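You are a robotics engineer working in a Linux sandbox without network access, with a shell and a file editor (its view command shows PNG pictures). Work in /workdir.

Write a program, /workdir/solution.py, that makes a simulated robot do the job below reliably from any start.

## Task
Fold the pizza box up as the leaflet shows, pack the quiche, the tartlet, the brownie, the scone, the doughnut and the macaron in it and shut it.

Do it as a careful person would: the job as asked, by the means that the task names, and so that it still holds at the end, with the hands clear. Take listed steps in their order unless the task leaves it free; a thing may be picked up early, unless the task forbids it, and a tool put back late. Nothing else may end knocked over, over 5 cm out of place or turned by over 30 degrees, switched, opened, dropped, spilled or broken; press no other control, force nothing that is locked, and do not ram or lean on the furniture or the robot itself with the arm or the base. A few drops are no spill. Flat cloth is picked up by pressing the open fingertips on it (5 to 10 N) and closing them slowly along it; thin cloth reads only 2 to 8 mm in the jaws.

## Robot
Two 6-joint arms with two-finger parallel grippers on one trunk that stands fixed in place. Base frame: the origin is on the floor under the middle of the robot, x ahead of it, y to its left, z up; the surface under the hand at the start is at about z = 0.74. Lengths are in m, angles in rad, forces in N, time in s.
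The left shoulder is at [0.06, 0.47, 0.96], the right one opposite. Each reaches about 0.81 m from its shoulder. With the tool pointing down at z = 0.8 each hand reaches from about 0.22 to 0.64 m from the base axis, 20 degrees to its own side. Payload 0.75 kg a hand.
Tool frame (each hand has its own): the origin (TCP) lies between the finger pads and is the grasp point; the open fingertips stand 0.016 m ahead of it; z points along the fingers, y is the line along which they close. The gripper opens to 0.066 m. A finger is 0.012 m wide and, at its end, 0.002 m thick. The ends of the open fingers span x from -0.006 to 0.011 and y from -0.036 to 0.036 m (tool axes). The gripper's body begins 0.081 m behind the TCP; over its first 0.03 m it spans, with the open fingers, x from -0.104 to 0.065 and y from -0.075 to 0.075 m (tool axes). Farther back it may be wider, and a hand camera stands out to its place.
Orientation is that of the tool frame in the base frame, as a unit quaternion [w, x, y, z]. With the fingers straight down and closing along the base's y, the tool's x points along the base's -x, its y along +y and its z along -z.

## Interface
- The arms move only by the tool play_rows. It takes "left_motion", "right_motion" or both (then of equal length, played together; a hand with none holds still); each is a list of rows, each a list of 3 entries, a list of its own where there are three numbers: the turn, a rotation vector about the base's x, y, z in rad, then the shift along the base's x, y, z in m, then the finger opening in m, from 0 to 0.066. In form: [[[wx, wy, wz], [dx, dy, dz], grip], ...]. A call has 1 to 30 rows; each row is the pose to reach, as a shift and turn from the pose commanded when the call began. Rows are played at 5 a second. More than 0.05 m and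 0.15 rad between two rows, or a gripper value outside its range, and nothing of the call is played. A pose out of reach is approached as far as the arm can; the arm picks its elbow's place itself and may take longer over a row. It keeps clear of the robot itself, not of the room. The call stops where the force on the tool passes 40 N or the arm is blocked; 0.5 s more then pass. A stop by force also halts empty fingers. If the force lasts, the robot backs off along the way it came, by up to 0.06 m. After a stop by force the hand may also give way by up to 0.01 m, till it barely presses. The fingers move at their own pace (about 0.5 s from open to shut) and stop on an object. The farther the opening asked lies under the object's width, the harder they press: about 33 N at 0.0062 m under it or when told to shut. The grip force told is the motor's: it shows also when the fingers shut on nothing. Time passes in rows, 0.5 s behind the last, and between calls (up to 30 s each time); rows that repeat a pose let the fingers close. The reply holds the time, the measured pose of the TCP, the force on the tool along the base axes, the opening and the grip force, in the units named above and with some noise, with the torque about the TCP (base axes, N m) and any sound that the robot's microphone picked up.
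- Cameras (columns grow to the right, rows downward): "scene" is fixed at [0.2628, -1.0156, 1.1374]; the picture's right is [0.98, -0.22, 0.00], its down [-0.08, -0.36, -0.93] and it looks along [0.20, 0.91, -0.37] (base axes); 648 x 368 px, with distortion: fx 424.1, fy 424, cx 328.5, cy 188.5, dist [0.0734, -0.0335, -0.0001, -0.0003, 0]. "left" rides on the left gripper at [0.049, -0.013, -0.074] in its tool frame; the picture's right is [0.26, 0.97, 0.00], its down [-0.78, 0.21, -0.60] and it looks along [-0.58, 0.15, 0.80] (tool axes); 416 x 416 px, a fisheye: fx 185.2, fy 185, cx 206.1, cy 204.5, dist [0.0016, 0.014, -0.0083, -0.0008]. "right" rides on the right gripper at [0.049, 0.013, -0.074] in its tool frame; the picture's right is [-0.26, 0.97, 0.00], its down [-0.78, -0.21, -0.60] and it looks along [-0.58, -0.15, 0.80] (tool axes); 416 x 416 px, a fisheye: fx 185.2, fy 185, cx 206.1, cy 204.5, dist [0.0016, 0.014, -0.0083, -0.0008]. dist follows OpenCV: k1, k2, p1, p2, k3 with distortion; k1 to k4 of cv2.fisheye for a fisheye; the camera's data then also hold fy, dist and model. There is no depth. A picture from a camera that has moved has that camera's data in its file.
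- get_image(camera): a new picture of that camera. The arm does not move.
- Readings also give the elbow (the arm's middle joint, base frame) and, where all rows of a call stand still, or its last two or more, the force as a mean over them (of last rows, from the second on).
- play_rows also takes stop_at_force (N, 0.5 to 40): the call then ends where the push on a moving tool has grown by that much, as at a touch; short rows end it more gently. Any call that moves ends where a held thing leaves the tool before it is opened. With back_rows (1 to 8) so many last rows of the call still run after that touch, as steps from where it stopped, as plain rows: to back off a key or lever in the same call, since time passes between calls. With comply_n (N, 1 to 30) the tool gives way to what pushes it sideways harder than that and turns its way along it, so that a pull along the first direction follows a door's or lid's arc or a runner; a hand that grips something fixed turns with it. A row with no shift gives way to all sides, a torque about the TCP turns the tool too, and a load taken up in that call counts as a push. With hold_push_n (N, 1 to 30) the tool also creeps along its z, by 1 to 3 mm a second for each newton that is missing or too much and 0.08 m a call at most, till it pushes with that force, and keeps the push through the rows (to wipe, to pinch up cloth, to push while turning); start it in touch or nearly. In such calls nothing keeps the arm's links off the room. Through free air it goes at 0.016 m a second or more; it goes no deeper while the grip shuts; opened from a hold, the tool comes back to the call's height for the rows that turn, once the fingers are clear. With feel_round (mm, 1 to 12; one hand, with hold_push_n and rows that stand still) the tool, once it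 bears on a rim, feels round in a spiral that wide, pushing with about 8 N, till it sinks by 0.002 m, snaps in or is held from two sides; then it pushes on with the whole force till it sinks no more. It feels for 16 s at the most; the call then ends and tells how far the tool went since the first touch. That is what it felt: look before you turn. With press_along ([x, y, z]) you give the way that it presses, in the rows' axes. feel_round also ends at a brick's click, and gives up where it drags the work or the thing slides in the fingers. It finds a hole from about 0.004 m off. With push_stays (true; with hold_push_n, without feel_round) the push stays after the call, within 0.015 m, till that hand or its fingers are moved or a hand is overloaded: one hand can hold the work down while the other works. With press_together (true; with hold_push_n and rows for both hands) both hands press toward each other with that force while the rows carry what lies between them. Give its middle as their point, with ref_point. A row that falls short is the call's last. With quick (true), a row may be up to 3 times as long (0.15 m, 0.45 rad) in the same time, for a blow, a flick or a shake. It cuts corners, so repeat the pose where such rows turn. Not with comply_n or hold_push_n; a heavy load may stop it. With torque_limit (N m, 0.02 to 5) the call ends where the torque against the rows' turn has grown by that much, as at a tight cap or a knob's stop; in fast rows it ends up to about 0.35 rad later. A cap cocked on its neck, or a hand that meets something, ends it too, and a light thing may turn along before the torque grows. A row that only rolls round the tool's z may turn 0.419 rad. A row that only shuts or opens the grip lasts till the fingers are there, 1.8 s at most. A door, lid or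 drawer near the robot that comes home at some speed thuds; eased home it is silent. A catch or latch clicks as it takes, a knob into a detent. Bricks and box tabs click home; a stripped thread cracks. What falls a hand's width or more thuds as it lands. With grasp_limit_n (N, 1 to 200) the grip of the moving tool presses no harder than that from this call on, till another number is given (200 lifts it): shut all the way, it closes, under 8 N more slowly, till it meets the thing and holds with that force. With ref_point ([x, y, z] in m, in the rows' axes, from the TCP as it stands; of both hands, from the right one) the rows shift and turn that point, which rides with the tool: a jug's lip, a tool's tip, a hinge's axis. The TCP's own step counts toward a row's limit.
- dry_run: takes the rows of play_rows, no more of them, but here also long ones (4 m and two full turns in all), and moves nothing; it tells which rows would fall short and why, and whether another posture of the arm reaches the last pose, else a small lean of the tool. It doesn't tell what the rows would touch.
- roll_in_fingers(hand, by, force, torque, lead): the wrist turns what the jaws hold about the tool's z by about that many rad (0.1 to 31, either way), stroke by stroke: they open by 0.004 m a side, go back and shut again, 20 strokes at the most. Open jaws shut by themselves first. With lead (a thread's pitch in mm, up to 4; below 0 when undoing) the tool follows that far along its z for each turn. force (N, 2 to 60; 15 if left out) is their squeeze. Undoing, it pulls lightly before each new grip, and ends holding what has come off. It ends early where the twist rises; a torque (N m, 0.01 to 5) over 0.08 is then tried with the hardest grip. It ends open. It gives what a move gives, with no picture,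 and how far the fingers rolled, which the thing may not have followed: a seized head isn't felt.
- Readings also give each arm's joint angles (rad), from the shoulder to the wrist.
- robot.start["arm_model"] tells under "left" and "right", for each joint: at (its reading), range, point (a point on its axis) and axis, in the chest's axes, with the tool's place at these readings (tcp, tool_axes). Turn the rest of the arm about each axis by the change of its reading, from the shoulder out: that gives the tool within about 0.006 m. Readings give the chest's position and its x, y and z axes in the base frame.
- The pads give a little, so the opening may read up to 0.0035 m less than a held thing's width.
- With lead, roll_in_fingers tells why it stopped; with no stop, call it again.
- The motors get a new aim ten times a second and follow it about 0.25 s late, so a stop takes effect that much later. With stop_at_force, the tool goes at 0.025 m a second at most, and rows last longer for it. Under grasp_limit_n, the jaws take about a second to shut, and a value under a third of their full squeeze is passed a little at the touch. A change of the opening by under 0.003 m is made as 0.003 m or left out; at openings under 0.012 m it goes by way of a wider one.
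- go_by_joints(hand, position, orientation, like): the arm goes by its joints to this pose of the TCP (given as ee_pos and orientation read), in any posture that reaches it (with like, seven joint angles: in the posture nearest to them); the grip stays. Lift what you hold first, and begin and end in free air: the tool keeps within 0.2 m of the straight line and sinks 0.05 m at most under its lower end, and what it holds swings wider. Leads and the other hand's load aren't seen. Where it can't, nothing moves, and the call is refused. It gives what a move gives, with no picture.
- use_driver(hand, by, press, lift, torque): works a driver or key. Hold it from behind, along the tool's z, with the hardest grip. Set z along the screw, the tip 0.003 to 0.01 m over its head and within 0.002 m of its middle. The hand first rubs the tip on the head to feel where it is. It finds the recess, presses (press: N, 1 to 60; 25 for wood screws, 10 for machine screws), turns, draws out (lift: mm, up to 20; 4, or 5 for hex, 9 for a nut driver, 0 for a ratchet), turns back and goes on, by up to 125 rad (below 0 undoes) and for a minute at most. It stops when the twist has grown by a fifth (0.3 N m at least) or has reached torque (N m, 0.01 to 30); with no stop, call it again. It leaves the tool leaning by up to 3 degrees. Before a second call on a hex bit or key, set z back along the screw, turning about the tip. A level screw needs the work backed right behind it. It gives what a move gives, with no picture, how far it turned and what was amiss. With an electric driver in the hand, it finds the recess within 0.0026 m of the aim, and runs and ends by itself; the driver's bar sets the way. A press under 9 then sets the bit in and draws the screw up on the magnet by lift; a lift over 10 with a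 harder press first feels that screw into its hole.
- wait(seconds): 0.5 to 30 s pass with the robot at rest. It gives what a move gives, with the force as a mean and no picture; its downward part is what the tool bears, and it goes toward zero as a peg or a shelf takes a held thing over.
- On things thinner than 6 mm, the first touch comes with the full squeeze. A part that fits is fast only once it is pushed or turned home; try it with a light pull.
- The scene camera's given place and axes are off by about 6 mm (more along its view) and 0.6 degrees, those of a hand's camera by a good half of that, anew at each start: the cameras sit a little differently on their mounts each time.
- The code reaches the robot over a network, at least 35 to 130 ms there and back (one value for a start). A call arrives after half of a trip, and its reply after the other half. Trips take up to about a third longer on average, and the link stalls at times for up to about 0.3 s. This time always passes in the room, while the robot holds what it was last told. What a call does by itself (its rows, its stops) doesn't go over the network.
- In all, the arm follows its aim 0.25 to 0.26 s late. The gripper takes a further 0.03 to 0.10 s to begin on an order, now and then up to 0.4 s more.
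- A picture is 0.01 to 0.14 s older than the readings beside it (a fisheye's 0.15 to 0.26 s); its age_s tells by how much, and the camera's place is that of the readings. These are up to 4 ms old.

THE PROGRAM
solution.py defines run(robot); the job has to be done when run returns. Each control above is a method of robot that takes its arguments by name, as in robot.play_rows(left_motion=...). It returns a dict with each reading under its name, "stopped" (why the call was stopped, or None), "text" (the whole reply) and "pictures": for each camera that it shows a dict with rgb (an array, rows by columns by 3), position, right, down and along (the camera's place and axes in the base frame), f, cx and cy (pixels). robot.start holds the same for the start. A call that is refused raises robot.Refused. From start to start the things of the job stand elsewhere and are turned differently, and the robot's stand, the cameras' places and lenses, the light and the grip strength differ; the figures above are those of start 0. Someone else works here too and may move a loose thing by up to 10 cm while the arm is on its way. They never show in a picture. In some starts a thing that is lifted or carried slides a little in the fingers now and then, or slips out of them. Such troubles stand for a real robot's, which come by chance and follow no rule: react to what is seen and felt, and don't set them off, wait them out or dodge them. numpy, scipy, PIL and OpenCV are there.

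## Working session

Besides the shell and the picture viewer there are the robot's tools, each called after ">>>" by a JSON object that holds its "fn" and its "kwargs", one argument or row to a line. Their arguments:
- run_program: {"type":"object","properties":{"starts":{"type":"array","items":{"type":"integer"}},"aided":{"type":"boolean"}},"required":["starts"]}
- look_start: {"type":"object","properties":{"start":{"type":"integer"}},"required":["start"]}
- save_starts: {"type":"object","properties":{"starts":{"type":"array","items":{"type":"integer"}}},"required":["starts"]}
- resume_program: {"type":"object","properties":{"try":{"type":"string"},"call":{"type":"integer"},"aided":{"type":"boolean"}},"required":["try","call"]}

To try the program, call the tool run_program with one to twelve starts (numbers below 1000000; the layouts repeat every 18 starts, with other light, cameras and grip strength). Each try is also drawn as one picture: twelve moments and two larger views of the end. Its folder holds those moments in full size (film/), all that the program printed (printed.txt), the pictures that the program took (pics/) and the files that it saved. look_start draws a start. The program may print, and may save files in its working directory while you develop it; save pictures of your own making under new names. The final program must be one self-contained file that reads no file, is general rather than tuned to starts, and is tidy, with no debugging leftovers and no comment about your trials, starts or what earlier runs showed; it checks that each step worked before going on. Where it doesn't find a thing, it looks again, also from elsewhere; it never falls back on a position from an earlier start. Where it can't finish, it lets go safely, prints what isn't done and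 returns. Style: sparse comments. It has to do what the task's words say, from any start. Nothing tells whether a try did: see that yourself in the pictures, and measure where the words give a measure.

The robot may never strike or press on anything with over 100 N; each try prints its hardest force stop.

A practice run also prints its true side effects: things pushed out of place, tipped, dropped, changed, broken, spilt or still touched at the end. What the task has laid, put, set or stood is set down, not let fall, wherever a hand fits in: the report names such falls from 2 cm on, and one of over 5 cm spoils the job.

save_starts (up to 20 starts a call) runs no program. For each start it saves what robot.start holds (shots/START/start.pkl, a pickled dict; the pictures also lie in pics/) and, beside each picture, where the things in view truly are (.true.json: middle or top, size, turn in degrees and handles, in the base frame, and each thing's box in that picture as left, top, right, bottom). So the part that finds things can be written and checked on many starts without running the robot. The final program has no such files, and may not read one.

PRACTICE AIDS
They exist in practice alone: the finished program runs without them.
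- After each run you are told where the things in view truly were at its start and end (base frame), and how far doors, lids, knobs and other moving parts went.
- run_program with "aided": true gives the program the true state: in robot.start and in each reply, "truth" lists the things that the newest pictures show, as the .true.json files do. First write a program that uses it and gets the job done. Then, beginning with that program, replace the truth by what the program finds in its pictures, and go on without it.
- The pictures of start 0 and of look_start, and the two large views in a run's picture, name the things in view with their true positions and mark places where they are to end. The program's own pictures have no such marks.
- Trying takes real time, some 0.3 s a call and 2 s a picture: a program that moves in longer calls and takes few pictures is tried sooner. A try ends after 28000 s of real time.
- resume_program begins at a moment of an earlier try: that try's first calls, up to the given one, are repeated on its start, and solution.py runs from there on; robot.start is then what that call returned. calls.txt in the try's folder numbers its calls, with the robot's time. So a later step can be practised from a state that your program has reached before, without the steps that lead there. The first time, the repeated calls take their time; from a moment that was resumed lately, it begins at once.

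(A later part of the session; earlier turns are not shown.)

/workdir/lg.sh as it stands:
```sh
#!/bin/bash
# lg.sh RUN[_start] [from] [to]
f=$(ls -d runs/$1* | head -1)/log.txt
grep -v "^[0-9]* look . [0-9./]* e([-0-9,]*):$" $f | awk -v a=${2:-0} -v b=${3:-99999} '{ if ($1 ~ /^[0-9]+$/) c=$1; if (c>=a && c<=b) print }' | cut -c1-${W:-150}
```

```bash
cd /workdir && cat src/job.py
```

```text
ROLLING = 0.365, 0.385, -0.14, 0.17, -0.15
WALL_SHAPES = [((front, top, inner), (0.15, 0.15, 0.15 if inner > 0.1 else 0.05)) for front in (0, 0.35, 0.7, 1.05)
               for top, inner in ((0, 0), (0.38, 0.02), (0.75, 0.05), (0.89, 0.41), (1.06, 0.84))] + [((1.57, 1.4, 1.74), (0.15,) * 3)]
# The back wall's and the lid's angles, the upper fingertip's distance from their crease, the hand's tilt and its opening.
SWEEP = [(0.3, 0.2, 0.165, 1.05, 0), (1.0, 0.2, 0.15, 1.05, 0), (1.1, 0.2, 0.06, 1.1, 0), (1.25, 0.2, 0.005, 1.15, 0),
         (1.55, 0.2, 0.005, 1.2, 0), (1.57, 0.35, 0.056, 1.15, OPEN), (1.57, 0.93, 0.06, 0.78, OPEN), (1.57, 1.13, 0.06, 0.65, OPEN)]
LID_SHAPES = [((1.53, 1.64, 1.49), (0.03,) * 3), ((1.52, 1.47, 1.52), (0.05,) * 3)]
LID_SHAPES += [((back, lid, 1.05), (0.15,) * 3) for back, lid in product((0.3, 0.65, 1.0), (0, 0.3, 0.6, 0.9))]


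class Job(Packer):
    def __init__(self, robot):
        super().__init__(robot)
        self.touch_ups = dict.fromkeys(SIDES, 0)

    def fold(self, name, want, hold=0):
        flat = Fold(self, name, 'right', 1, 0, 0).flat
        self.park('left')
        how = self.choose(product(['right'], (-1, 1), PITCHES, SPOTS[name.strip('+-')]),
                          lambda *k: Fold(self, name, *k).path(want),
                          lambda hand, c, pitch, s: abs(pitch) * (8 if flat else 0.7) + 3 * abs(s),
                          skip=[n for n in NAMES if name in lineage(n)], width=0.04)
        Fold(self, name, *how).bend(want, hold)

    def side(self, name):
        self.put(*((0.402, 0.42) if name == 'side-' else (0.37, 0.41)), -0.21, 0.23)
        self.fold(name, 2.53 + 0.06 * self.touch_ups[name], 3)
        self.touch_ups[name] += self.angle(name) > 1.2

    def upright(self, name):
        return self.angle(name) > 1.48 - 0.04 * self.touch_ups[name]

    def ear(self, name):
        self.put(0.385, 0.4, -0.21, 0.23)

        def at(hand, *k):
            return ear_pose(self.world, name, *k)

        def path(*k):
            return [at(*k, first, 0.045)[0]] + [at(*k, angle)[0] for angle in (first, 1.5, 3)]

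        first = min(0, self.world.angles[name]) - 0.3
        for hand in HANDS:
            self.park(hand)
        how = self.choose(product(['right'], (-1, 1), PITCHES, (0, 0.15, -0.15, 0.3, -0.3)), path,
                          lambda hand, c, pitch, roll: 0.8 * abs(pitch) + 1.5 * abs(roll),
                          skip=[name, 'side' + name[-1]], width=0.04)
        hand = how[0]
        self.pin(OTHER[hand], [(0, 0.04), (0, 0.07)] if name[0] == 'b' else [(0, 0.19), (-0.05, 0.19), (0.05, 0.19)], path(*how))
        self.travel(hand, *at(*how, first, 0.045))
        self.look(hand)
        self.move(hand, *at(*how, first), exact=0.003)
        self.expect(name, 1.57)
        for angles in np.split(np.linspace(first + 0.1, 3, 24), 3):
            self.play(hand, *zip(*[at(*how, a) for a in angles]), grasp_limit_n=15)
            tell(self, f'ear {np.degrees(angles[-1]):.0f}', hand)  #dev
            if self.miss(hand) > 0.014:
                raise Trouble('the ear is in the way')
        poses, widths = zip(*[at(*how, a, 0, True) for a in np.r_[np.linspace(3, 1.2, 14)[1:], 1.2]],
                            at(*how, 1.2, 0.02, True), at(*how, 1.2, 0.05))
        self.play(hand, poses, (self.arm[hand].grip,) + widths[:-1], free=True)
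        self.lift_off(OTHER[hand])
        self.glance(hand)

    def work_wall(self, plan, s=-0.06):
        """Hold a side upright as a stop for the front wall, and bring the left hand to the second state of the plan."""
        def states():
            return plan(*[self.world.angles[n] for n in WALL])

        def path(hand, c, pitch):
            return [straddle(self.world.crease('front', s), c, pitch, state)[0] for state in states()[::2]]

        for hand in HANDS:
            self.park(hand)
        _, c, pitch = how = self.choose(product(['left'], (-1, 1), np.arange(-0.6, 0.61, 0.1)), path, lambda *k: abs(k[2]), margin=-1)
        self.take_side(['side-'], [], (-0.04, -0.055), path(*how))
        self.play('right', [raised(self.arm['right'].goal, 0.001)] * 2, grasp_limit_n=200)
        self.travel('left', *straddle(self.world.crease('front', s), c, pitch, states()[0])[:2])
        self.look('left')
        at = partial(straddle, self.world.crease('front', s), c, pitch)
        self.move('left', *at(states()[1])[:2], exact=0.002)
        return at, states()[1:]

    def follow(self, at, states, firm):
        """Take the left hand's fingertips through these states."""
        for a, b in zip(states, states[1:]):
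            self.play('left', *zip(*[at(a + t * (b - a)) for t in (1 / 3, 2 / 3, 1)]), firm=firm, grasp_limit_n=200)
            tell(self, f'step (w{at(b)[1] * 1e3:.0f})', 'left')  #dev
            if self.miss('left') > 0.018:
                raise Trouble('the card does not give way')

    def raise_front(self):
        """Tip the box up by its side, so that a fingertip gets under the flat front wall."""
        self.put(0.365, 0.385, -0.165, 0.23, -0.15)
        at, states = self.work_wall(raising)
        T = self.arm['right'].goal
        self.play('right', [T, raised(T, 0.01), raised(T, 0.02)])
        tell(self, 'tipped', HANDS)  #dev
        self.follow(at, states[:2], 0)
        self.play('right', [raised(T, 0.01), T, T])
        tell(self, 'down', HANDS)  #dev
        for name, angle, spread in zip(WALL, (0.9, 0.6, 0.05), (0.3, 0.3, 0.1)):
            self.expect(name, angle, spread)
        with suppress(Trouble):
            self.follow(at, states[1:-8], 0)
            self.follow(at, states[1:][-9:], 0.5)
            self.take(self.robot.wait(seconds=6))
        away = (-0.028, 0.058), (-0.02, 0.07), (-0.005, 0.078), (0.012, 0.082), (0.03, 0.085), (0.05, 0.09)
        self.play('left', [at(jaws(vec(*p), 0.3))[0] for p in away], free=True)
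        self.leave_side()

    def roll_in(self):
        self.put(*ROLLING)
        at, states = self.work_wall(rolling)
        self.expect('front', 0.9)
        self.follow(at, states, 0.6)
        self.pinch_wall(at)
        self.unsure = {}
        for name, angle, spread in zip(WALL, (1.55, 1.3, 1.85), (0.04, 0.2, 0.2)):
            self.world.set_angle(name, angle, spread)
        self.leave_side()
        self.seat_tabs()
        self.park('right')
        if self.clicks() < 2:
            self.play('left', *zip(*[at(state)[:2] for state in states[::-1]]))
        self.lift_off('left', 0.06)

    def seat_tabs(self):
        """While the left hand holds the wall shut, the right one presses with its fingertips' edge across the top."""
        def path(hand, c, lean, pitch):
            R = rx(lean) @ ry(pitch) @ rz(-0.8) @ aim(-EZ, c * EY)
            return [self.world.box @ held(R, vec(0.077, 0.0945, z)) for z in (0.09, 0.064, 0.055)]

        how = self.choose(product(['right'], (-1, 1), (0.45, 0.6), (0.3, 0.45)), path,
                          lambda hand, c, lean, pitch: 2 * lean - pitch, margin=0.015, width=0, skip=NAMES)
        self.travel('right', path(*how)[0], 0.0)
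        self.look('right')
        self.move('right', path(*how)[1], exact=0.0015)
        self.bear_down('right', path(*how)[2], 12)
        tell(self, 'on wall', 'right')  #dev
        top, low = self.arm['right'].goal, raised(self.arm['left'].pose, -0.003)
        # The pads' friction holds the inner wall up, so they drag down, twist and ease.
        for force, twist, squeeze in ((18, 0, 12), (26, 0.12, 12), (26, 0.12, 5)):
            if self.clicks() < 2:
                self.play('right', [top] * 2, loads=wrench(top, -force * EZ))
                poses = [low @ frame(ry(k * twist * np.sign(low[0, 0]))) for k in (0, 1, 0, 1, 0)]
                self.play('left', poses, 0.0, wrench(low, -12 * EZ), grasp_limit_n=squeeze)
                tell(self, f'drag {force}', HANDS)  #dev
        self.play('left', [self.arm['left'].pose] * 3, 0.03)
        self.play('right', [top] * 3, loads=wrench(top, -28 * EZ))
        tell(self, 'home', HANDS)  #dev
        self.lift_off('right', 0.04)

    def pinch_wall(self, at):
        """Shut the left hand on the rolled wall; rocking it helps the tabs over the base."""
        def pose(tilt, w):
            return at(jaws(vec(0.0015 + 0.03 * max(0, -tilt), 0.022), tilt, w=w))[0]

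        arm, widths = self.arm['left'], np.repeat([0.022, 0.016, 0.008], 2)
        for _ in range(3):
            self.play('left', [pose(tilt, 0.026) for tilt in (0.05, -0.03, -0.12, -0.12)], 0.026, firm=0.3)
            self.play('left', [pose(-0.12, max(w, 0.013)) for w in widths], widths)
            tell(self, 'closed', 'left')  #dev
            for tilt in (-0.06, 0, 0.06, 0.12):
                if arm.width > 0.0112:
                    self.play('left', [pose(tilt, arm.width)] * 3, 0.0)
                    tell(self, f'rock {tilt}', 'left')  #dev
            if 0.006 < arm.width < 0.012:
                self.play('left', [pose(0, arm.width)] * 4, 0.0, grasp_limit_n=12)
                tell(self, 'light', 'left')  #dev
                return
        raise Trouble('the inner wall does not close')

    def hold_wall(self, force, leans=(0.6,)):
        """Press the left hand's open fingertips on the top of the front wall."""
        def path(hand, lean):
            return [self.world.box @ standing(rx(-lean) @ aim(-EZ, EY), vec(0, 0.098, z)) for z in (0.09, 0.061, 0.0525)]

        self.park('right')
        how = self.choose(product(['left'], leans), path, lambda hand, lean: lean, margin=0.018, skip=NAMES)
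        self.travel('left', path(*how)[0], OPEN)
        self.look('left')
        self.move('left', path(*how)[1], exact=0.0015)
        self.bear_down('left', path(*how)[2], 10)
        self.play('left', [self.arm['left'].goal] * 2, loads=wrench(self.arm['left'].goal, -force * EZ))
        tell(self, 'on wall', 'left')  #dev

    def press_home(self):
        if not self.put(*ROLLING):
            self.hold_wall(28, (0.3, 0.4, 0.5, 0.6))
            self.lift_off('left', 0.06)

    def clicks(self):
        return ' '.join(self.sounds).count('click')

    def read(self, names, shapes, odds, spots, views=()):
        """Tell a chain of creases' shape from behind and from before."""
        views = list(views)
        for hand in HANDS:
            self.clear(hand)
        for hand, spot in zip(('right', 'left'), spots):
            self.travel(hand, self.vantages([hand], apply(self.world.box, spot))[0][1], OPEN)
            views.append(self.calibrate(self.picture(hand)))
        self.world.loosen(0.01, 0.04)
        score = self.world.fit_shapes(views, names, shapes, odds)
        print('  shapes', *[k for i, k in enumerate(self.world.leads['shapes']) if i == 0 or np.abs(np.subtract(k, self.world.leads['shapes'][0])[1:]).max() > 7][:2])  #dev
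        looked(self, views[-1], [(score, self.world.expected)], ())  #dev
        if score < 0.5:
            raise Trouble(f'the {names[0]} wall is not made out')
        self.unsure = {}

    def wall_locked(self):
        def odds(front, top, inner):
            rests = min(front, top, inner) > -0.2 and (top + inner > 2.8 if front > 1.3 else top + inner < 2.3)
            return 20 * (front > 1.3 and self.clicks() >= 2) - 1000 * (not rests)

        self.read(WALL, WALL_SHAPES, odds, [(0, 0.08, 0.03), (0, 0.06, 0.03)])
        if self.angle('front') < 1.4:
            self.sounds = []
        return self.clicks() >= 2

    def front_wall(self):
        if self.angle('front') > 1.4:
            self.press_home()
        elif self.angle('top', 'inner') > 0.3:
            self.roll_in()
        else:
            self.raise_front()

    def wing(self, name):
        self.put(*((0.41, 0.425, -0.13, 0.15) if name == 'wing-' else (0.39, 0.42, -0.09, 0.15, -0.5)))
        self.fold(name, 3.1)

    def flap(self, name):
        self.put(0.375, 0.425, -0.14, 0.15)
        self.fold(name, 1.75)

    def over_lid(self, c, pitch, point, roll, w=0.0):
        return finger(self.world.crease('back'), c, pitch, *point, roll, w)

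    def lift_lid(self):
        """Crease the back wall by lifting the lid at its flap, so that a finger fits under it."""
        def at(hand, c, pitch, shape=None, out=0.0):
            back, lid, flap = [self.world.angles[n] for n in LID]
            back, lid = (back, lid) if shape is None else shape
            return self.over_lid(c, pitch, on_flap(back, lid, flap, 0.018 + out, 0), back + lid + flap - np.pi / 2)

        self.put(*PACKING)
        self.hold_wall(12)
        top, end = (1.05, 0.25), (0.22, 0.05)
        how = self.choose(product(['right'], (-1, 1), PITCHES), lambda *k: [at(*k, out=0.05), at(*k), at(*k, top), at(*k, end)],
                          lambda hand, c, pitch: abs(pitch), margin=-1)
        self.travel('right', at(*how, out=0.05), 0.04)
        self.look('right')
        self.move('right', at(*how), exact=0.003)
        self.play('right', [self.arm['right'].goal] * 7, 0.0, grasp_limit_n=12)
        tell(self, 'gripped', 'right')  #dev
        if self.arm['right'].width < 0.001:
            raise Trouble('the flap is not held')
        shapes = np.vstack([np.linspace([self.world.angles[n] for n in LID[:2]], top, 15)[1:], np.linspace(top, end, 10)[1:]])
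        poses, away = [at(*how, shape) for shape in shapes], [at(*how, end, out) for out in (0, 0, 0, 0.02, 0.04, 0.06)]
        self.expect('back', 0.25, 0.2)
        self.expect('lid', 0, 0.1)
        self.play('right', poses)
        tell(self, 'lifted', 'right')  #dev
        self.play('right', away, 0.04, free=True)
        self.lift_off('left')
        self.glance('right')

    def swing_lid(self):
        """Sweep the lid up from behind and stand the back wall, till the right hand's fingers hold both."""
        def at(hand, c, pitch, stage, out=0.0):
            back, lid, r, tilt, w = stage
            return self.over_lid(c, pitch, np.maximum(on_lid(back, lid, r + out, 0.001), (-1, 0.005)), -tilt, w), w

        back, lid = [self.world.angles[n] for n in LID[:2]]
        first = back - 0.15, lid, 0.178, np.interp(back + lid, [0.35, 0.65], [0.88, 1.05]), 0
        stages = [first] + [stage for stage in SWEEP if stage[0] + stage[1] > back + lid or stage[2] < 0.1]
        how = self.choose(product(['right'], (-1, 1), PITCHES), lambda *k: [at(*k, stage)[0] for stage in stages],
                          lambda hand, c, pitch: 2 * abs(pitch), margin=-1)
        self.travel('right', raised(at(*how, first, 0.07)[0], 0.03), 0.0)
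        self.move('right', at(*how, first, 0.037)[0], exact=0.003)
        self.move('right', at(*how, first)[0])
        for a, b in zip(stages, stages[1:]):
            if b is stages[-1]:
                T = self.arm['left'].goal
                self.play('left', [raised(T, 0.003)] + line(T, frame(p=(0, 0.06, 0.06)) @ T), free=True)
            self.play('right', *zip(*[at(*how, stage) for stage in np.linspace(a, b, 9)[1:]]), firm=0.5)
            tell(self, f'lid {np.degrees(b[0]):.0f} {np.degrees(b[1]):.0f}', 'right')  #dev
            if self.miss('right') > 0.018:
                raise Trouble('the lid is stuck')
        self.world.set_angle('back', 1.55, 0.05)
        self.world.set_angle('lid', 1.05, 0.08)

    def reach_lid(self):
        """Bring the left hand over the lid's front edge; tells its poses by the state of its fingertips."""
        def path(hand, c, pitch):
            return [straddle(self.world.crease('back'), c, pitch, state)[0] for state in states]

        states = pressing(0.9), tucking(1.25, self.world.angles['flap'] - 0.2), tucking(1.37, 1.95), pressing(1.6)
        _, c, pitch = self.choose(product(['left'], (-1, 1), PITCHES), path, lambda hand, c, pitch: abs(pitch), margin=-1)

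        def at(state):
            return straddle(self.world.crease('back'), c, pitch, state)

        self.travel('left', *at(jaws(vec(-0.228, 0.15), -0.65))[:2])
        shown, met = self.world.tally(self.look('left'))
        print('  lid edges', met['lid'] + met['flap'], shown['lid'] + shown['flap'])  #dev
        if self.world.angles['back'] < 1.35 or met['lid'] + met['flap'] < 0.25 * (shown['lid'] + shown['flap']):
            raise Trouble('the lid is not where it should be')
        self.move('left', raised(self.arm['left'].goal, 0.04))
        self.move('left', *at(pressing(self.world.angles['lid'] - 0.15))[:2])
        return at

    def tuck(self, at):
        """Take the lid over from the right hand with the left, and guide the flap in behind the front wall."""
        flap = self.world.angles['flap']
        self.move('left', *at(tucking(1.25, flap - 0.2))[:2], step=0.01, exact=0.002)
        tell(self, 'on lid', HANDS)  #dev
        self.follow(at, [tucking(1.25, a, push=(a - flap) / (1.9 - flap)) for a in np.linspace(flap, 1.9, 4)], 0.5)
        for name, angle, spread in zip(LID, (1.55, 1.27, 1.85), (0.05, 0.05, 0.1)):
            self.world.set_angle(name, angle, spread)
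        self.look('left')
        self.follow(at, [tucking(1.25, 1.9), tucking(1.31, 1.95), tucking(1.37, 1.95), tucking(1.42, 1.9, 0.018, 0.6)], 0.5)
        self.follow(at, [tucking(1.42, 1.9, 0.018, 0.6), pressing(1.42)], 0)
        self.world.set_angle('lid', 1.43, 0.05)
        self.expect('flap', 1.35, 0.4)
        self.look('left')
        if self.world.angles['flap'] < 1.3:
            raise Trouble('the flap is outside')

    def shut(self):
        ajar = self.angle('back', 'lid') > 2.85
        if not ajar:
            if self.angle('back', 'lid') < 0.1:
                return self.lift_lid()
            self.put(*PACKING)
            self.hold_wall(12)
        try:
            if not ajar:
                self.swing_lid()
            at = self.reach_lid()
            if not ajar:
                self.tuck(at)
            self.follow(at, [pressing(lid, force) for lid, force in ((1.42, 2), (1.52, 4), (1.61, 7))], 0)
            self.take(self.robot.wait(seconds=15))
        except Trouble as trouble:
            print(f'shutting the lid: {trouble}')
        self.leave_lid()

    def leave_lid(self):
        """Take both hands out of the lid's way, so that it shows whether it stays shut."""
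        self.unsure = {}
        for name, angle in zip(LID, LID_SHAPES[0][0]):
            self.world.set_angle(name, angle, 0.05)
        with suppress(Trouble):
            self.move('right', backed(raised(self.arm['right'].goal, 0.01), 0.08))
        with suppress(Trouble):
            self.move('left', raised(self.arm['left'].goal, 0.1), step=0.01)
        self.travel('right', frame(p=(0, -0.1, 0.03)) @ PARKED['right'])
        self.park('left')
        self.take(self.robot.wait(seconds=15))

    def lid_shut(self):
        def odds(back, lid, flap):
            return 10 * (back + lid > 3.05)

        if self.angle('back', 'lid') > 1.3:
            views = [self.picture('scene')]
            self.world.fit_shapes(views, LID, LID_SHAPES, odds)
            middle = apply(inv(self.world.box) @ self.world.frames()['lid'], vec(*np.mean(PANELS['lid'][3], 0), 0))
            self.read(LID, LID_SHAPES, odds, [middle, (0, 0.09, 0.05)], views)
        return self.angle('back', 'lid') > 3.05

    def begin(self):
        pictures = self.robot.start['pictures']
        self.discover([self.view(pictures[c], c) for c in ('scene', 'right', 'left')])

    def steps(self):
        """Each step's name, its test, its action and the tries that it is given."""
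        def crease(name, least, action):
            return f'folding the {name}', lambda: self.angle(name) > least, partial(action, name), 12

        return [('finding the box', lambda: self.board is not None, self.begin, 3),
                *[(f'folding the {name}', partial(self.upright, name), partial(self.side, name), 12) for name in SIDES],
                *[crease(name, 1.42, self.ear) for name in EARS],
                ('locking the front wall', self.wall_locked, self.front_wall, 10),
                crease('flap', 0.75, self.flap),
                *[crease(name, 1.48, self.wing) for name in ('wing-', 'wing+')],
                ('folding the back wall', lambda: self.angle('back') > 0.12, self.lift_lid, 6),
                *[(f'packing the {name}', partial(self.packed, name), partial(self.pack, name), 5) for name in PASTRIES],
                ('shutting the lid', self.lid_shut, self.shut, 5)]

    def work(self):
        """Go through the steps till one can't be done; tells which are left."""
        left = list(dropwhile(lambda step: self.attempt(*step), self.steps()))
        for action, hand in product((self.clear, self.park), HANDS):
            with suppress(Trouble, self.robot.Refused):
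                action(hand)
        return [what for what, *_ in left]
```

```bash
cd /workdir && ./mk.py main && cp src/job.py src/job_v4.py && cp src/fold.py src/fold_v4.py
```

```text
(no output)
```

>>> {"fn": "run_program", "kwargs": {
  "starts": [2,3,7,12],
  "aided": true
}}

```text
start 2: the program ran to its end; ended at 864 s after 551 calls; force stops 0; side effects: none; picture: runs/101_start2/film.png
truly, at the start (base frame, m): pizza box middle [0.435, -0.269, 0.741], turned 176.0 degrees; quiche middle [0.49, 0.216, 0.759], turned -126.0 degrees; pizza box inside top [0.434, -0.27, 0.743], turned 176.0 degrees; tartlet middle [0.442, 0.15, 0.759], turned -126.0 degrees; brownie middle [0.557, 0.168, 0.76], turned -126.0 degrees; scone middle [0.509, 0.101, 0.763], turned -126.0 degrees; doughnut middle [0.623, 0.119, 0.761], turned -126.0 degrees; macaron middle [0.575, 0.053, 0.761], turned -126.0 degrees; pizza box right front ear middle [0.322, -0.133, 0.741], turned to -0.0 degrees (shut 90.0, open 0.0); pizza box front wall middle [0.443, -0.142, 0.741], turned to -0.0 degrees (shut 90.0, open 0.0); pizza box wall top middle [0.445, -0.114, 0.741], turned to -0.0 degrees (shut 90.0, open 0.0); pastry board middle [0.533, 0.134, 0.745], turned -126.0 degrees; pizza box inner wall middle [0.447, -0.086, 0.741], turned to 0.0 degrees (shut 90.0, open 0.0); pizza box right side middle [0.313, -0.26, 0.741], turned to 0.0 degrees (shut 90.0, open 0.0); pizza box left front ear middle [0.564, -0.15, 0.741], turned to -0.0 degrees (shut 90.0, open 0.0); pizza box right back ear middle [0.305, -0.386, 0.741], turned to 0.0 degrees (shut 90.0, open 0.0)
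truly, at the end (base frame, m): pizza box middle [0.372, -0.135, 0.742], turned 170.0 degrees; quiche middle [0.49, 0.216, 0.759], turned -126.0 degrees; pizza box inside top [0.371, -0.137, 0.743], turned 170.0 degrees; tartlet middle [0.442, 0.15, 0.759], turned -126.0 degrees; brownie middle [0.557, 0.168, 0.76], turned -126.0 degrees; scone middle [0.509, 0.101, 0.763], turned -126.0 degrees; doughnut middle [0.623, 0.119, 0.761], turned -126.0 degrees; macaron middle [0.575, 0.053, 0.761], turned -126.0 degrees; pizza box right back ear middle [0.286, -0.219, 0.767], turned to 89.9 degrees (shut 90.0, open 0.0); pizza box right lid wing middle [0.217, -0.363, 0.742], turned to 0.1 degrees (shut 90.0, open 0.0); pizza box lid middle [0.327, -0.379, 0.741], turned to 0.1 degrees (shut 90.0, open 0.0); pizza box back wall middle [0.349, -0.26, 0.742], turned to -0.1 degrees (shut 90.0, open 0.0); pizza box left back ear middle [0.422, -0.244, 0.767], turned to 88.9 degrees (shut 90.0, open 0.0); pizza box lid flap middle [0.307, -0.494, 0.742], turned to 0.0 degrees (shut 90.0, open 0.0); pizza box left lid wing middle [0.437, -0.402, 0.742], turned to 0.2 degrees (shut 90.0, open 0.0); pizza box right side middle [0.276, -0.118, 0.767], turned to 88.3 degrees (shut 90.0, open 0.0)
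truly, parts that move: pizza box right front ear turns from 90 (shut) to 0 (open) degrees: -0 at the start, -10 to 172 on the way, 89.6 at the end; pizza box front wall turns from 90 (shut) to 0 (open) degrees: -0 at the start, -1.2 to 91.3 on the way, 89.5 at the end; pizza box wall top turns from 90 (shut) to 0 (open) degrees: -0 at the start, -0.2 to 98.2 on the way, 70.3 at the end; pizza box inner wall turns from 90 (shut) to 0 (open) degrees: 0 at the start, 0 to 107.9 on the way, 105.6 at the end; pizza box right side turns from 90 (shut) to 0 (open) degrees: 0 at the start, 0 to 139.4 on the way, 88.3 at the end; pizza box left front ear turns from 90 (shut) to 0 (open) degrees: -0 at the start, -4.3 to 172 on the way, 89.6 at the end; pizza box right back ear turns from 90 (shut) to 0 (open) degrees: 0 at the start, -10 to 172 on the way, 89.9 at the end; pizza box back wall turns from 90 (shut) to 0 (open) degrees: -0 at the start, -2.7 to 1 on the way, -0.1 at the end
551 calls, cpu 113
  shapes (130, 91.0, 81.0, 100.0) (91, 71.0, 44.0, 4.0)
  touch 3
  shapes (131, 91.0, 81.0, 100.0) (91, 71.0, 44.0, 4.0)
LEFT ['locking the front wall']

start 3: the program ran to its end; ended at 1191 s after 761 calls; force stops 1, the hardest at 40 N; side effects: none; picture: runs/101_start3/film.png
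truly, at the start (base frame, m): pizza box middle [0.416, -0.166, 0.741], turned 151.0 degrees; quiche middle [0.541, 0.125, 0.759], turned 76.0 degrees; pizza box inside top [0.415, -0.168, 0.743], turned 151.0 degrees; tartlet middle [0.561, 0.205, 0.759], turned 76.0 degrees; brownie middle [0.461, 0.145, 0.76], turned 76.0 degrees; scone middle [0.481, 0.225, 0.763], turned 76.0 degrees; doughnut middle [0.382, 0.165, 0.761], turned 76.0 degrees; macaron middle [0.402, 0.245, 0.761], turned 76.0 degrees; pizza box right side middle [0.309, -0.107, 0.741], turned to 0.0 degrees (shut 90.0, open 0.0); pizza box right front ear middle [0.371, 0.004, 0.741], turned to 0.0 degrees (shut 90.0, open 0.0); pizza box right back ear middle [0.248, -0.218, 0.741], turned to 0.0 degrees (shut 90.0, open 0.0); pizza box front wall middle [0.477, -0.055, 0.741], turned to -0.0 degrees (shut 90.0, open 0.0); pizza box wall top middle [0.49, -0.03, 0.741], turned to -0.0 degrees (shut 90.0, open 0.0); pastry board middle [0.471, 0.185, 0.745], turned 76.0 degrees; pizza box inner wall middle [0.504, -0.006, 0.741], turned to 0.0 degrees (shut 90.0, open 0.0); pizza box back wall middle [0.354, -0.277, 0.741], turned to -0.0 degrees (shut 90.0, open 0.0)
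truly, at the end (base frame, m): pizza box middle [0.368, -0.05, 0.741], turned 180.0 degrees; pizza box inside top [0.368, -0.052, 0.743], turned 180.0 degrees; pizza box right back ear middle [0.299, -0.148, 0.767], turned to 89.4 degrees (shut 90.0, open 0.0); pizza box back wall middle [0.368, -0.153, 0.767], turned to 87.6 degrees (shut 90.0, open 0.0); pastry board middle [0.472, 0.184, 0.745], turned 76.0 degrees; pizza box wall top middle [0.369, 0.048, 0.792], turned to 90.1 degrees (shut 90.0, open 0.0); pizza box lid middle [0.368, -0.057, 0.788], turned to 94.4 degrees (shut 90.0, open 0.0); pizza box right lid wing middle [0.278, -0.054, 0.768], turned to 93.9 degrees (shut 90.0, open 0.0); pizza box right side middle [0.272, -0.05, 0.767], turned to 89.6 degrees (shut 90.0, open 0.0); pizza box front wall middle [0.369, 0.052, 0.767], turned to 89.4 degrees (shut 90.0, open 0.0); pizza box inner wall middle [0.369, 0.045, 0.767], turned to 89.0 degrees (shut 90.0, open 0.0); pizza box lid flap middle [0.369, 0.04, 0.764], turned to 85.4 degrees (shut 90.0, open 0.0); pizza box left side middle [0.465, -0.051, 0.767], turned to 89.6 degrees (shut 90.0, open 0.0)
truly, parts that move: pizza box right side turns from 90 (shut) to 0 (open) degrees: 0 at the start, 0 to 139.2 on the way, 89.6 at the end; pizza box right front ear turns from 90 (shut) to 0 (open) degrees: 0 at the start, -9.7 to 171.7 on the way, 89.6 at the end; pizza box right back ear turns from 90 (shut) to 0 (open) degrees: 0 at the start, -9.7 to 172 on the way, 89.4 at the end; pizza box front wall turns from 90 (shut) to 0 (open) degrees: -0 at the start, -0 to 91.1 on the way, 89.4 at the end; pizza box wall top turns from 90 (shut) to 0 (open) degrees: -0 at the start, -0.3 to 97.4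 on the way, 90.1 at the end; pizza box inner wall turns from 90 (shut) to 0 (open) degrees: 0 at the start, 0 to 109.6 on the way, 89 at the end; pizza box back wall turns from 90 (shut) to 0 (open) degrees: -0 at the start, -1.3 to 90.6 on the way, 87.6 at the end; pizza box left side turns from 90 (shut) to 0 (open) degrees: 0 at the start, 0 to 139.5 on the way, 89.6 at the end
761 calls, cpu 124
  stop right in row 3 (right hand): the held thing left the tool;
  lid edges 49 49
  shapes (173, 83.0, 98.0, 51.0) (165, 88.0, 93.0, 85.0)
LEFT []

start 7: the program ran to its end; ended at 1246 s after 737 calls; force stops 0; side effects: none; picture: runs/101_start7/film.png
truly, at the start (base frame, m): pizza box middle [0.384, -0.092, 0.741], turned -148.0 degrees; quiche middle [0.606, 0.345, 0.759], turned 154.0 degrees; pizza box inside top [0.385, -0.094, 0.743], turned -148.0 degrees; tartlet middle [0.532, 0.381, 0.759], turned 154.0 degrees; brownie middle [0.569, 0.272, 0.76], turned 154.0 degrees; scone middle [0.496, 0.308, 0.763], turned 154.0 degrees; doughnut middle [0.533, 0.198, 0.761], turned 154.0 degrees; macaron middle [0.459, 0.234, 0.761], turned 154.0 degrees; pastry board middle [0.533, 0.29, 0.745], turned 154.0 degrees; pizza box front wall middle [0.318, 0.016, 0.741], turned to -0.0 degrees (shut 90.0, open 0.0); pizza box right front ear middle [0.214, -0.047, 0.741], turned to -0.0 degrees (shut 90.0, open 0.0); pizza box wall top middle [0.303, 0.04, 0.741], turned to -0.0 degrees (shut 90.0, open 0.0); pizza box inner wall middle [0.288, 0.064, 0.741], turned to 0.0 degrees (shut 90.0, open 0.0); pizza box right side middle [0.28, -0.156, 0.741], turned to 0.0 degrees (shut 90.0, open 0.0); pizza box left front ear middle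 [0.421, 0.08, 0.741], turned to -0.0 degrees (shut 90.0, open 0.0); pizza box left side middle [0.488, -0.029, 0.741], turned to 0.0 degrees (shut 90.0, open 0.0)
truly, at the end (base frame, m): pizza box middle [0.376, -0.053, 0.741], turned 179.0 degrees; pizza box inside top [0.376, -0.055, 0.743], turned 179.0 degrees; pizza box back wall middle [0.374, -0.156, 0.767], turned to 87.6 degrees (shut 90.0, open 0.0); pastry board middle [0.533, 0.29, 0.745], turned 154.0 degrees; pizza box lid middle [0.376, -0.06, 0.788], turned to 94.4 degrees (shut 90.0, open 0.0); pizza box right lid wing middle [0.284, -0.056, 0.768], turned to 90.4 degrees (shut 90.0, open 0.0); pizza box right side middle [0.279, -0.051, 0.767], turned to 89.6 degrees (shut 90.0, open 0.0); pizza box wall top middle [0.378, 0.045, 0.792], turned to 89.7 degrees (shut 90.0, open 0.0); pizza box front wall middle [0.378, 0.049, 0.767], turned to 89.4 degrees (shut 90.0, open 0.0); pizza box inner wall middle [0.378, 0.042, 0.767], turned to 89.5 degrees (shut 90.0, open 0.0); pizza box left side middle [0.472, -0.055, 0.767], turned to 89.6 degrees (shut 90.0, open 0.0)
truly, parts that move: pizza box front wall turns from 90 (shut) to 0 (open) degrees: -0 at the start, -0 to 91.2 on the way, 89.4 at the end; pizza box right front ear turns from 90 (shut) to 0 (open) degrees: -0 at the start, -9.9 to 167.1 on the way, 89.6 at the end; pizza box wall top turns from 90 (shut) to 0 (open) degrees: -0 at the start, -0.3 to 95.5 on the way, 89.7 at the end; pizza box inner wall turns from 90 (shut) to 0 (open) degrees: 0 at the start, 0 to 109.3 on the way, 89.5 at the end; pizza box right side turns from 90 (shut) to 0 (open) degrees: 0 at the start, 0 to 139.4 on the way, 89.6 at the end; pizza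 box left front ear turns from 90 (shut) to 0 (open) degrees: -0 at the start, -5.4 to 172 on the way, 89.6 at the end; pizza box left side turns from 90 (shut) to 0 (open) degrees: 0 at the start, 0 to 137.2 on the way, 89.6 at the end; pizza box back wall turns from 90 (shut) to 0 (open) degrees: -0 at the start, -1.6 to 90.5 on the way, 87.6 at the end
737 calls, cpu 110
  stop right in row 3 (right hand): the held thing left the tool;
  lid edges 31 32
  shapes (201, 88.0, 93.0, 85.0) (132, 75.0, -24.0, 63.0)
LEFT []

start 12: the program ran to its end; ended at 616 s after 411 calls; force stops 1, the hardest at 43 N; side effects: tartbox on the floor; picture: runs/101_start12/film.png
truly, at the start (base frame, m): pizza box middle [0.498, -0.194, 0.741], turned -169.0 degrees; quiche middle [0.39, 0.165, 0.759], turned -34.0 degrees; pizza box inside top [0.499, -0.196, 0.743], turned -169.0 degrees; tartlet middle [0.459, 0.119, 0.759], turned -34.0 degrees; brownie middle [0.436, 0.233, 0.76], turned -34.0 degrees; scone middle [0.504, 0.188, 0.763], turned -34.0 degrees; doughnut middle [0.481, 0.301, 0.761], turned -34.0 degrees; macaron middle [0.549, 0.256, 0.761], turned -34.0 degrees; pizza box right front ear middle [0.354, -0.093, 0.741], turned to -0.0 degrees (shut 90.0, open 0.0); pizza box wall top middle [0.467, -0.042, 0.741], turned to -0.0 degrees (shut 90.0, open 0.0); pizza box inner wall middle [0.462, -0.015, 0.741], turned to 0.0 degrees (shut 90.0, open 0.0); pizza box front wall middle [0.473, -0.07, 0.741], turned to -0.0 degrees (shut 90.0, open 0.0); pastry board middle [0.47, 0.21, 0.745], turned -34.0 degrees; pizza box right side middle [0.379, -0.218, 0.741], turned to 0.0 degrees (shut 90.0, open 0.0); pizza box left front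 ear middle [0.592, -0.045, 0.741], turned to -0.0 degrees (shut 90.0, open 0.0); pizza box right back ear middle [0.404, -0.342, 0.741], turned to 0.0 degrees (shut 90.0, open 0.0)
truly, at the end (base frame, m): pizza box middle [0.106, -0.465, 0.006], turned 141.0 degrees; quiche middle [0.39, 0.165, 0.759], turned -34.0 degrees; pizza box inside top [0.105, -0.466, 0.008], turned 141.0 degrees; tartlet middle [0.448, 0.132, 0.759], turned -21.0 degrees; brownie middle [0.429, 0.237, 0.76], turned -37.0 degrees; scone middle [0.461, 0.203, 0.763], turned -48.0 degrees; doughnut middle [0.481, 0.301, 0.761], turned -34.0 degrees; macaron middle [0.549, 0.256, 0.761], turned -34.0 degrees; pastry board middle [0.47, 0.21, 0.745], turned -34.0 degrees
truly, parts that move: pizza box right front ear turns from 90 (shut) to 0 (open) degrees: -0 at the start, -0 to -0 on the way, 0 at the end; pizza box wall top turns from 90 (shut) to 0 (open) degrees: -0 at the start, -0 to -0 on the way, 0 at the end; pizza box inner wall turns from 90 (shut) to 0 (open) degrees: 0 at the start, 0 to 0 on the way, 0 at the end; pizza box front wall turns from 90 (shut) to 0 (open) degrees: -0 at the start, -0 to 0.4 on the way, 0.4 at the end; pizza box right side turns from 90 (shut) to 0 (open) degrees: 0 at the start, 0 to 60.5 on the way, 27.5 at the end; pizza box left front ear turns from 90 (shut) to 0 (open) degrees: -0 at the start, -0 to -0 on the way, -0 at the end; pizza box right back ear turns from 90 (shut) to 0 (open) degrees: 0 at the start, 0 to 0.2 on the way, 0.2 at the end; pizza box back wall turns from 90 (shut) to 0 (open) degrees: -0 at the start, -2.5 to 0.1 on the way, -1.5 at the end
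411 calls, cpu 251
folding the side-: out of reach
folding the side-: out of reach
folding the side-: out of reach
LEFT ['folding the side-']
```

```bash
cd /workdir && W=190 ./lg.sh 101_start12 0 140 | grep -v " step " | head -90
```

```text
0 == finding the box: box(498,-194,741,11,t0)
0 == folding the side-:
  chose right [-0.02  0.  ] 0.3 cost 0.00 strain 0.00
9 pinned: r(-0,0,2) w0 g26 F(-2,0,23)
11 put at [ 0.415 -0.21   0.2  ]: box(437,-208,741,16,t0) r(1,-4,-0) w0 g26 F(-0,0,-2)
  chose right [-0.02  0.  ] 0.2 cost 0.10 strain 0.00
18 pinned: r(1,-0,1) w0 g26 F(1,-0,16)
20 put at [ 0.415 -0.21   0.272]: box(423,-213,741,17,t0) r(2,-1,1) w0 g26 F(0,-0,-1)
  chose right -1 0.0 0 cost 0.27 strain 0.27
  stop right in row 2 (right hand): the force on the tool passed 
folding the side-: stopped in row 2 (right hand): the force on the tool passed its limit at 43 N (the readings are from after the stop); the commanded pose is now the measured one
33 == folding the side-:
  chose right -1 0.0 0 cost 0.31 strain 0.31
39 catch -0.045 floor -2.5 (w61) a3: box(420,-214,741,17,t0) r(-6,-1,-2) w58 g5 F(-7,-5,29)
40 bend 4 r0.01 (w53) a6: s-=5 r(-0,-1,0) w58 g5 F(-11,-5,25)
41 bend 22 r0.31 (w52) a8: s-=25 r(2,-2,1) w57 g13 F(-9,-5,25)
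42 bend 40 r0.60 (w52) a8: s-=44 r(3,-2,1) w55 g7 F(-8,-3,24)
43 bend 57 r0.87 (w50) a8: s-=60 r(4,-2,0) w53 g5 F(-5,-2,24)
  stop right in row 3 (right hand): the held thing left the tool;
47 look r 0.15/122 0.38/122 0.19/199 LOST e(-12,-5,1) [s-~23 lead 1]: s-=28 back=-2 box(432,-208,902,17,t57)
50 look r 0.00/227 0.00/197 0.00/194 LOST e(314,252,57) [s-~23 lead 10]: box(106,-465,6,-39,t2)
53 look r 0.00/160 0.00/113 0.41/177 LOST e(314,252,57) [s-~23 lead 2]:
56 look r 0.00/182 0.00/189 0.00/120 LOST e(314,252,57) [s-~23 lead 7]:
59 look r 0.00/173 0.00/128 0.16/97 LOST e(314,252,57) [s-~23 lead 13]:
64 look s 0.18/320 0.12/280 LOST e(502,521,80) [s-~23 lead 1]:
64 look r 0.37/59 0.46/73 e(502,510,87) [s-~34 lead 0]:
64 look l 0.29/41 0.28/92 LOST e(502,510,87) [s-~34 lead 1]:
folding the side-: the box is not found
67 look l 0.09/201 0.23/163 0.17/299 LOST e(502,510,87) [s-~34 lead 4]:
72 look r 0.15/220 0.18/231 0.13/222 LOST at(608,45,48) [s-~34 lead 19]:
75 look r 0.14/172 0.21/189 0.19/179 LOST at(608,45,48) [s-~34 lead 15]:
78 look r 0.08/276 0.16/180 0.18/176 LOST at(608,45,48) [s-~34 lead 1]:
83 look s 0.18/312 0.11/279 LOST e(498,521,80) [s-~34 lead 1]:
83 look r 0.43/53 0.46/48 e(509,504,85) [s-~37 lead -0]:
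83 look l 0.40/60 0.29/110 LOST e(509,504,85) [s-~37 lead -1]:
looking again: the box is not found
86 look l 0.07/205 0.25/158 0.12/321 LOST e(509,504,85) [s-~37 lead 3]:
91 look r 0.19/226 0.15/234 0.15/226 LOST at(615,39,46) [s-~37 lead 19]:
94 look r 0.12/200 0.22/172 0.18/201 LOST at(615,39,46) [s-~37 lead 18]:
97 look r 0.02/256 0.19/195 0.16/162 LOST at(615,39,46) [s-~37 lead 4]:
102 look s 0.18/318 0.11/279 LOST e(498,521,80) [s-~37 lead 1]:
102 look r 0.42/56 0.53/47 e(506,509,86) [s-~37 lead 0]:
102 look l 0.36/61 0.25/111 LOST e(506,509,86) [s-~37 lead 0]:
looking again: the box is not found
105 look l 0.07/201 0.23/165 0.13/311 LOST e(506,509,86) [s-~37 lead -1]:
110 look r 0.16/228 0.13/229 0.12/231 LOST at(612,44,47) [s-~37 lead 19]:
113 look r 0.14/208 0.20/190 0.18/194 LOST at(612,44,47) [s-~37 lead 16]:
116 look r 0.09/233 0.16/185 0.14/179 LOST at(612,44,47) [s-~37 lead 3]:
121 look s 0.18/313 0.11/279 LOST e(498,521,80) [s-~37 lead 2]:
121 look r 0.39/48 0.28/68 e(491,525,86) [s-~36 lead -1]:
121 look l 0.25/48 0.26/112 LOST e(491,525,86) [s-~36 lead -0]:
folding the side-: the box is not found
124 look l 0.12/200 0.28/176 0.25/157 LOST e(491,525,86) [s-~36 lead 15]:
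129 look r 0.13/230 0.14/234 0.25/214 LOST at(597,60,47) [s-~36 lead 13]:
132 look r 0.19/186 0.29/195 0.29/195 LOST at(597,60,47) [s-~36 lead 13]:
135 look r 0.21/222 0.22/248 0.24/219 LOST at(597,60,47) [s-~36 lead 20]:
140 look s 0.18/318 0.11/279 LOST e(498,521,80) [s-~36 lead 1]:
140 look r 0.41/55 0.40/62 e(506,506,85) [s-~37 lead -1]:
140 look l 0.22/38 0.33/112 LOST e(506,506,85) [s-~37 lead 1]:
looking again: the box is not found
```

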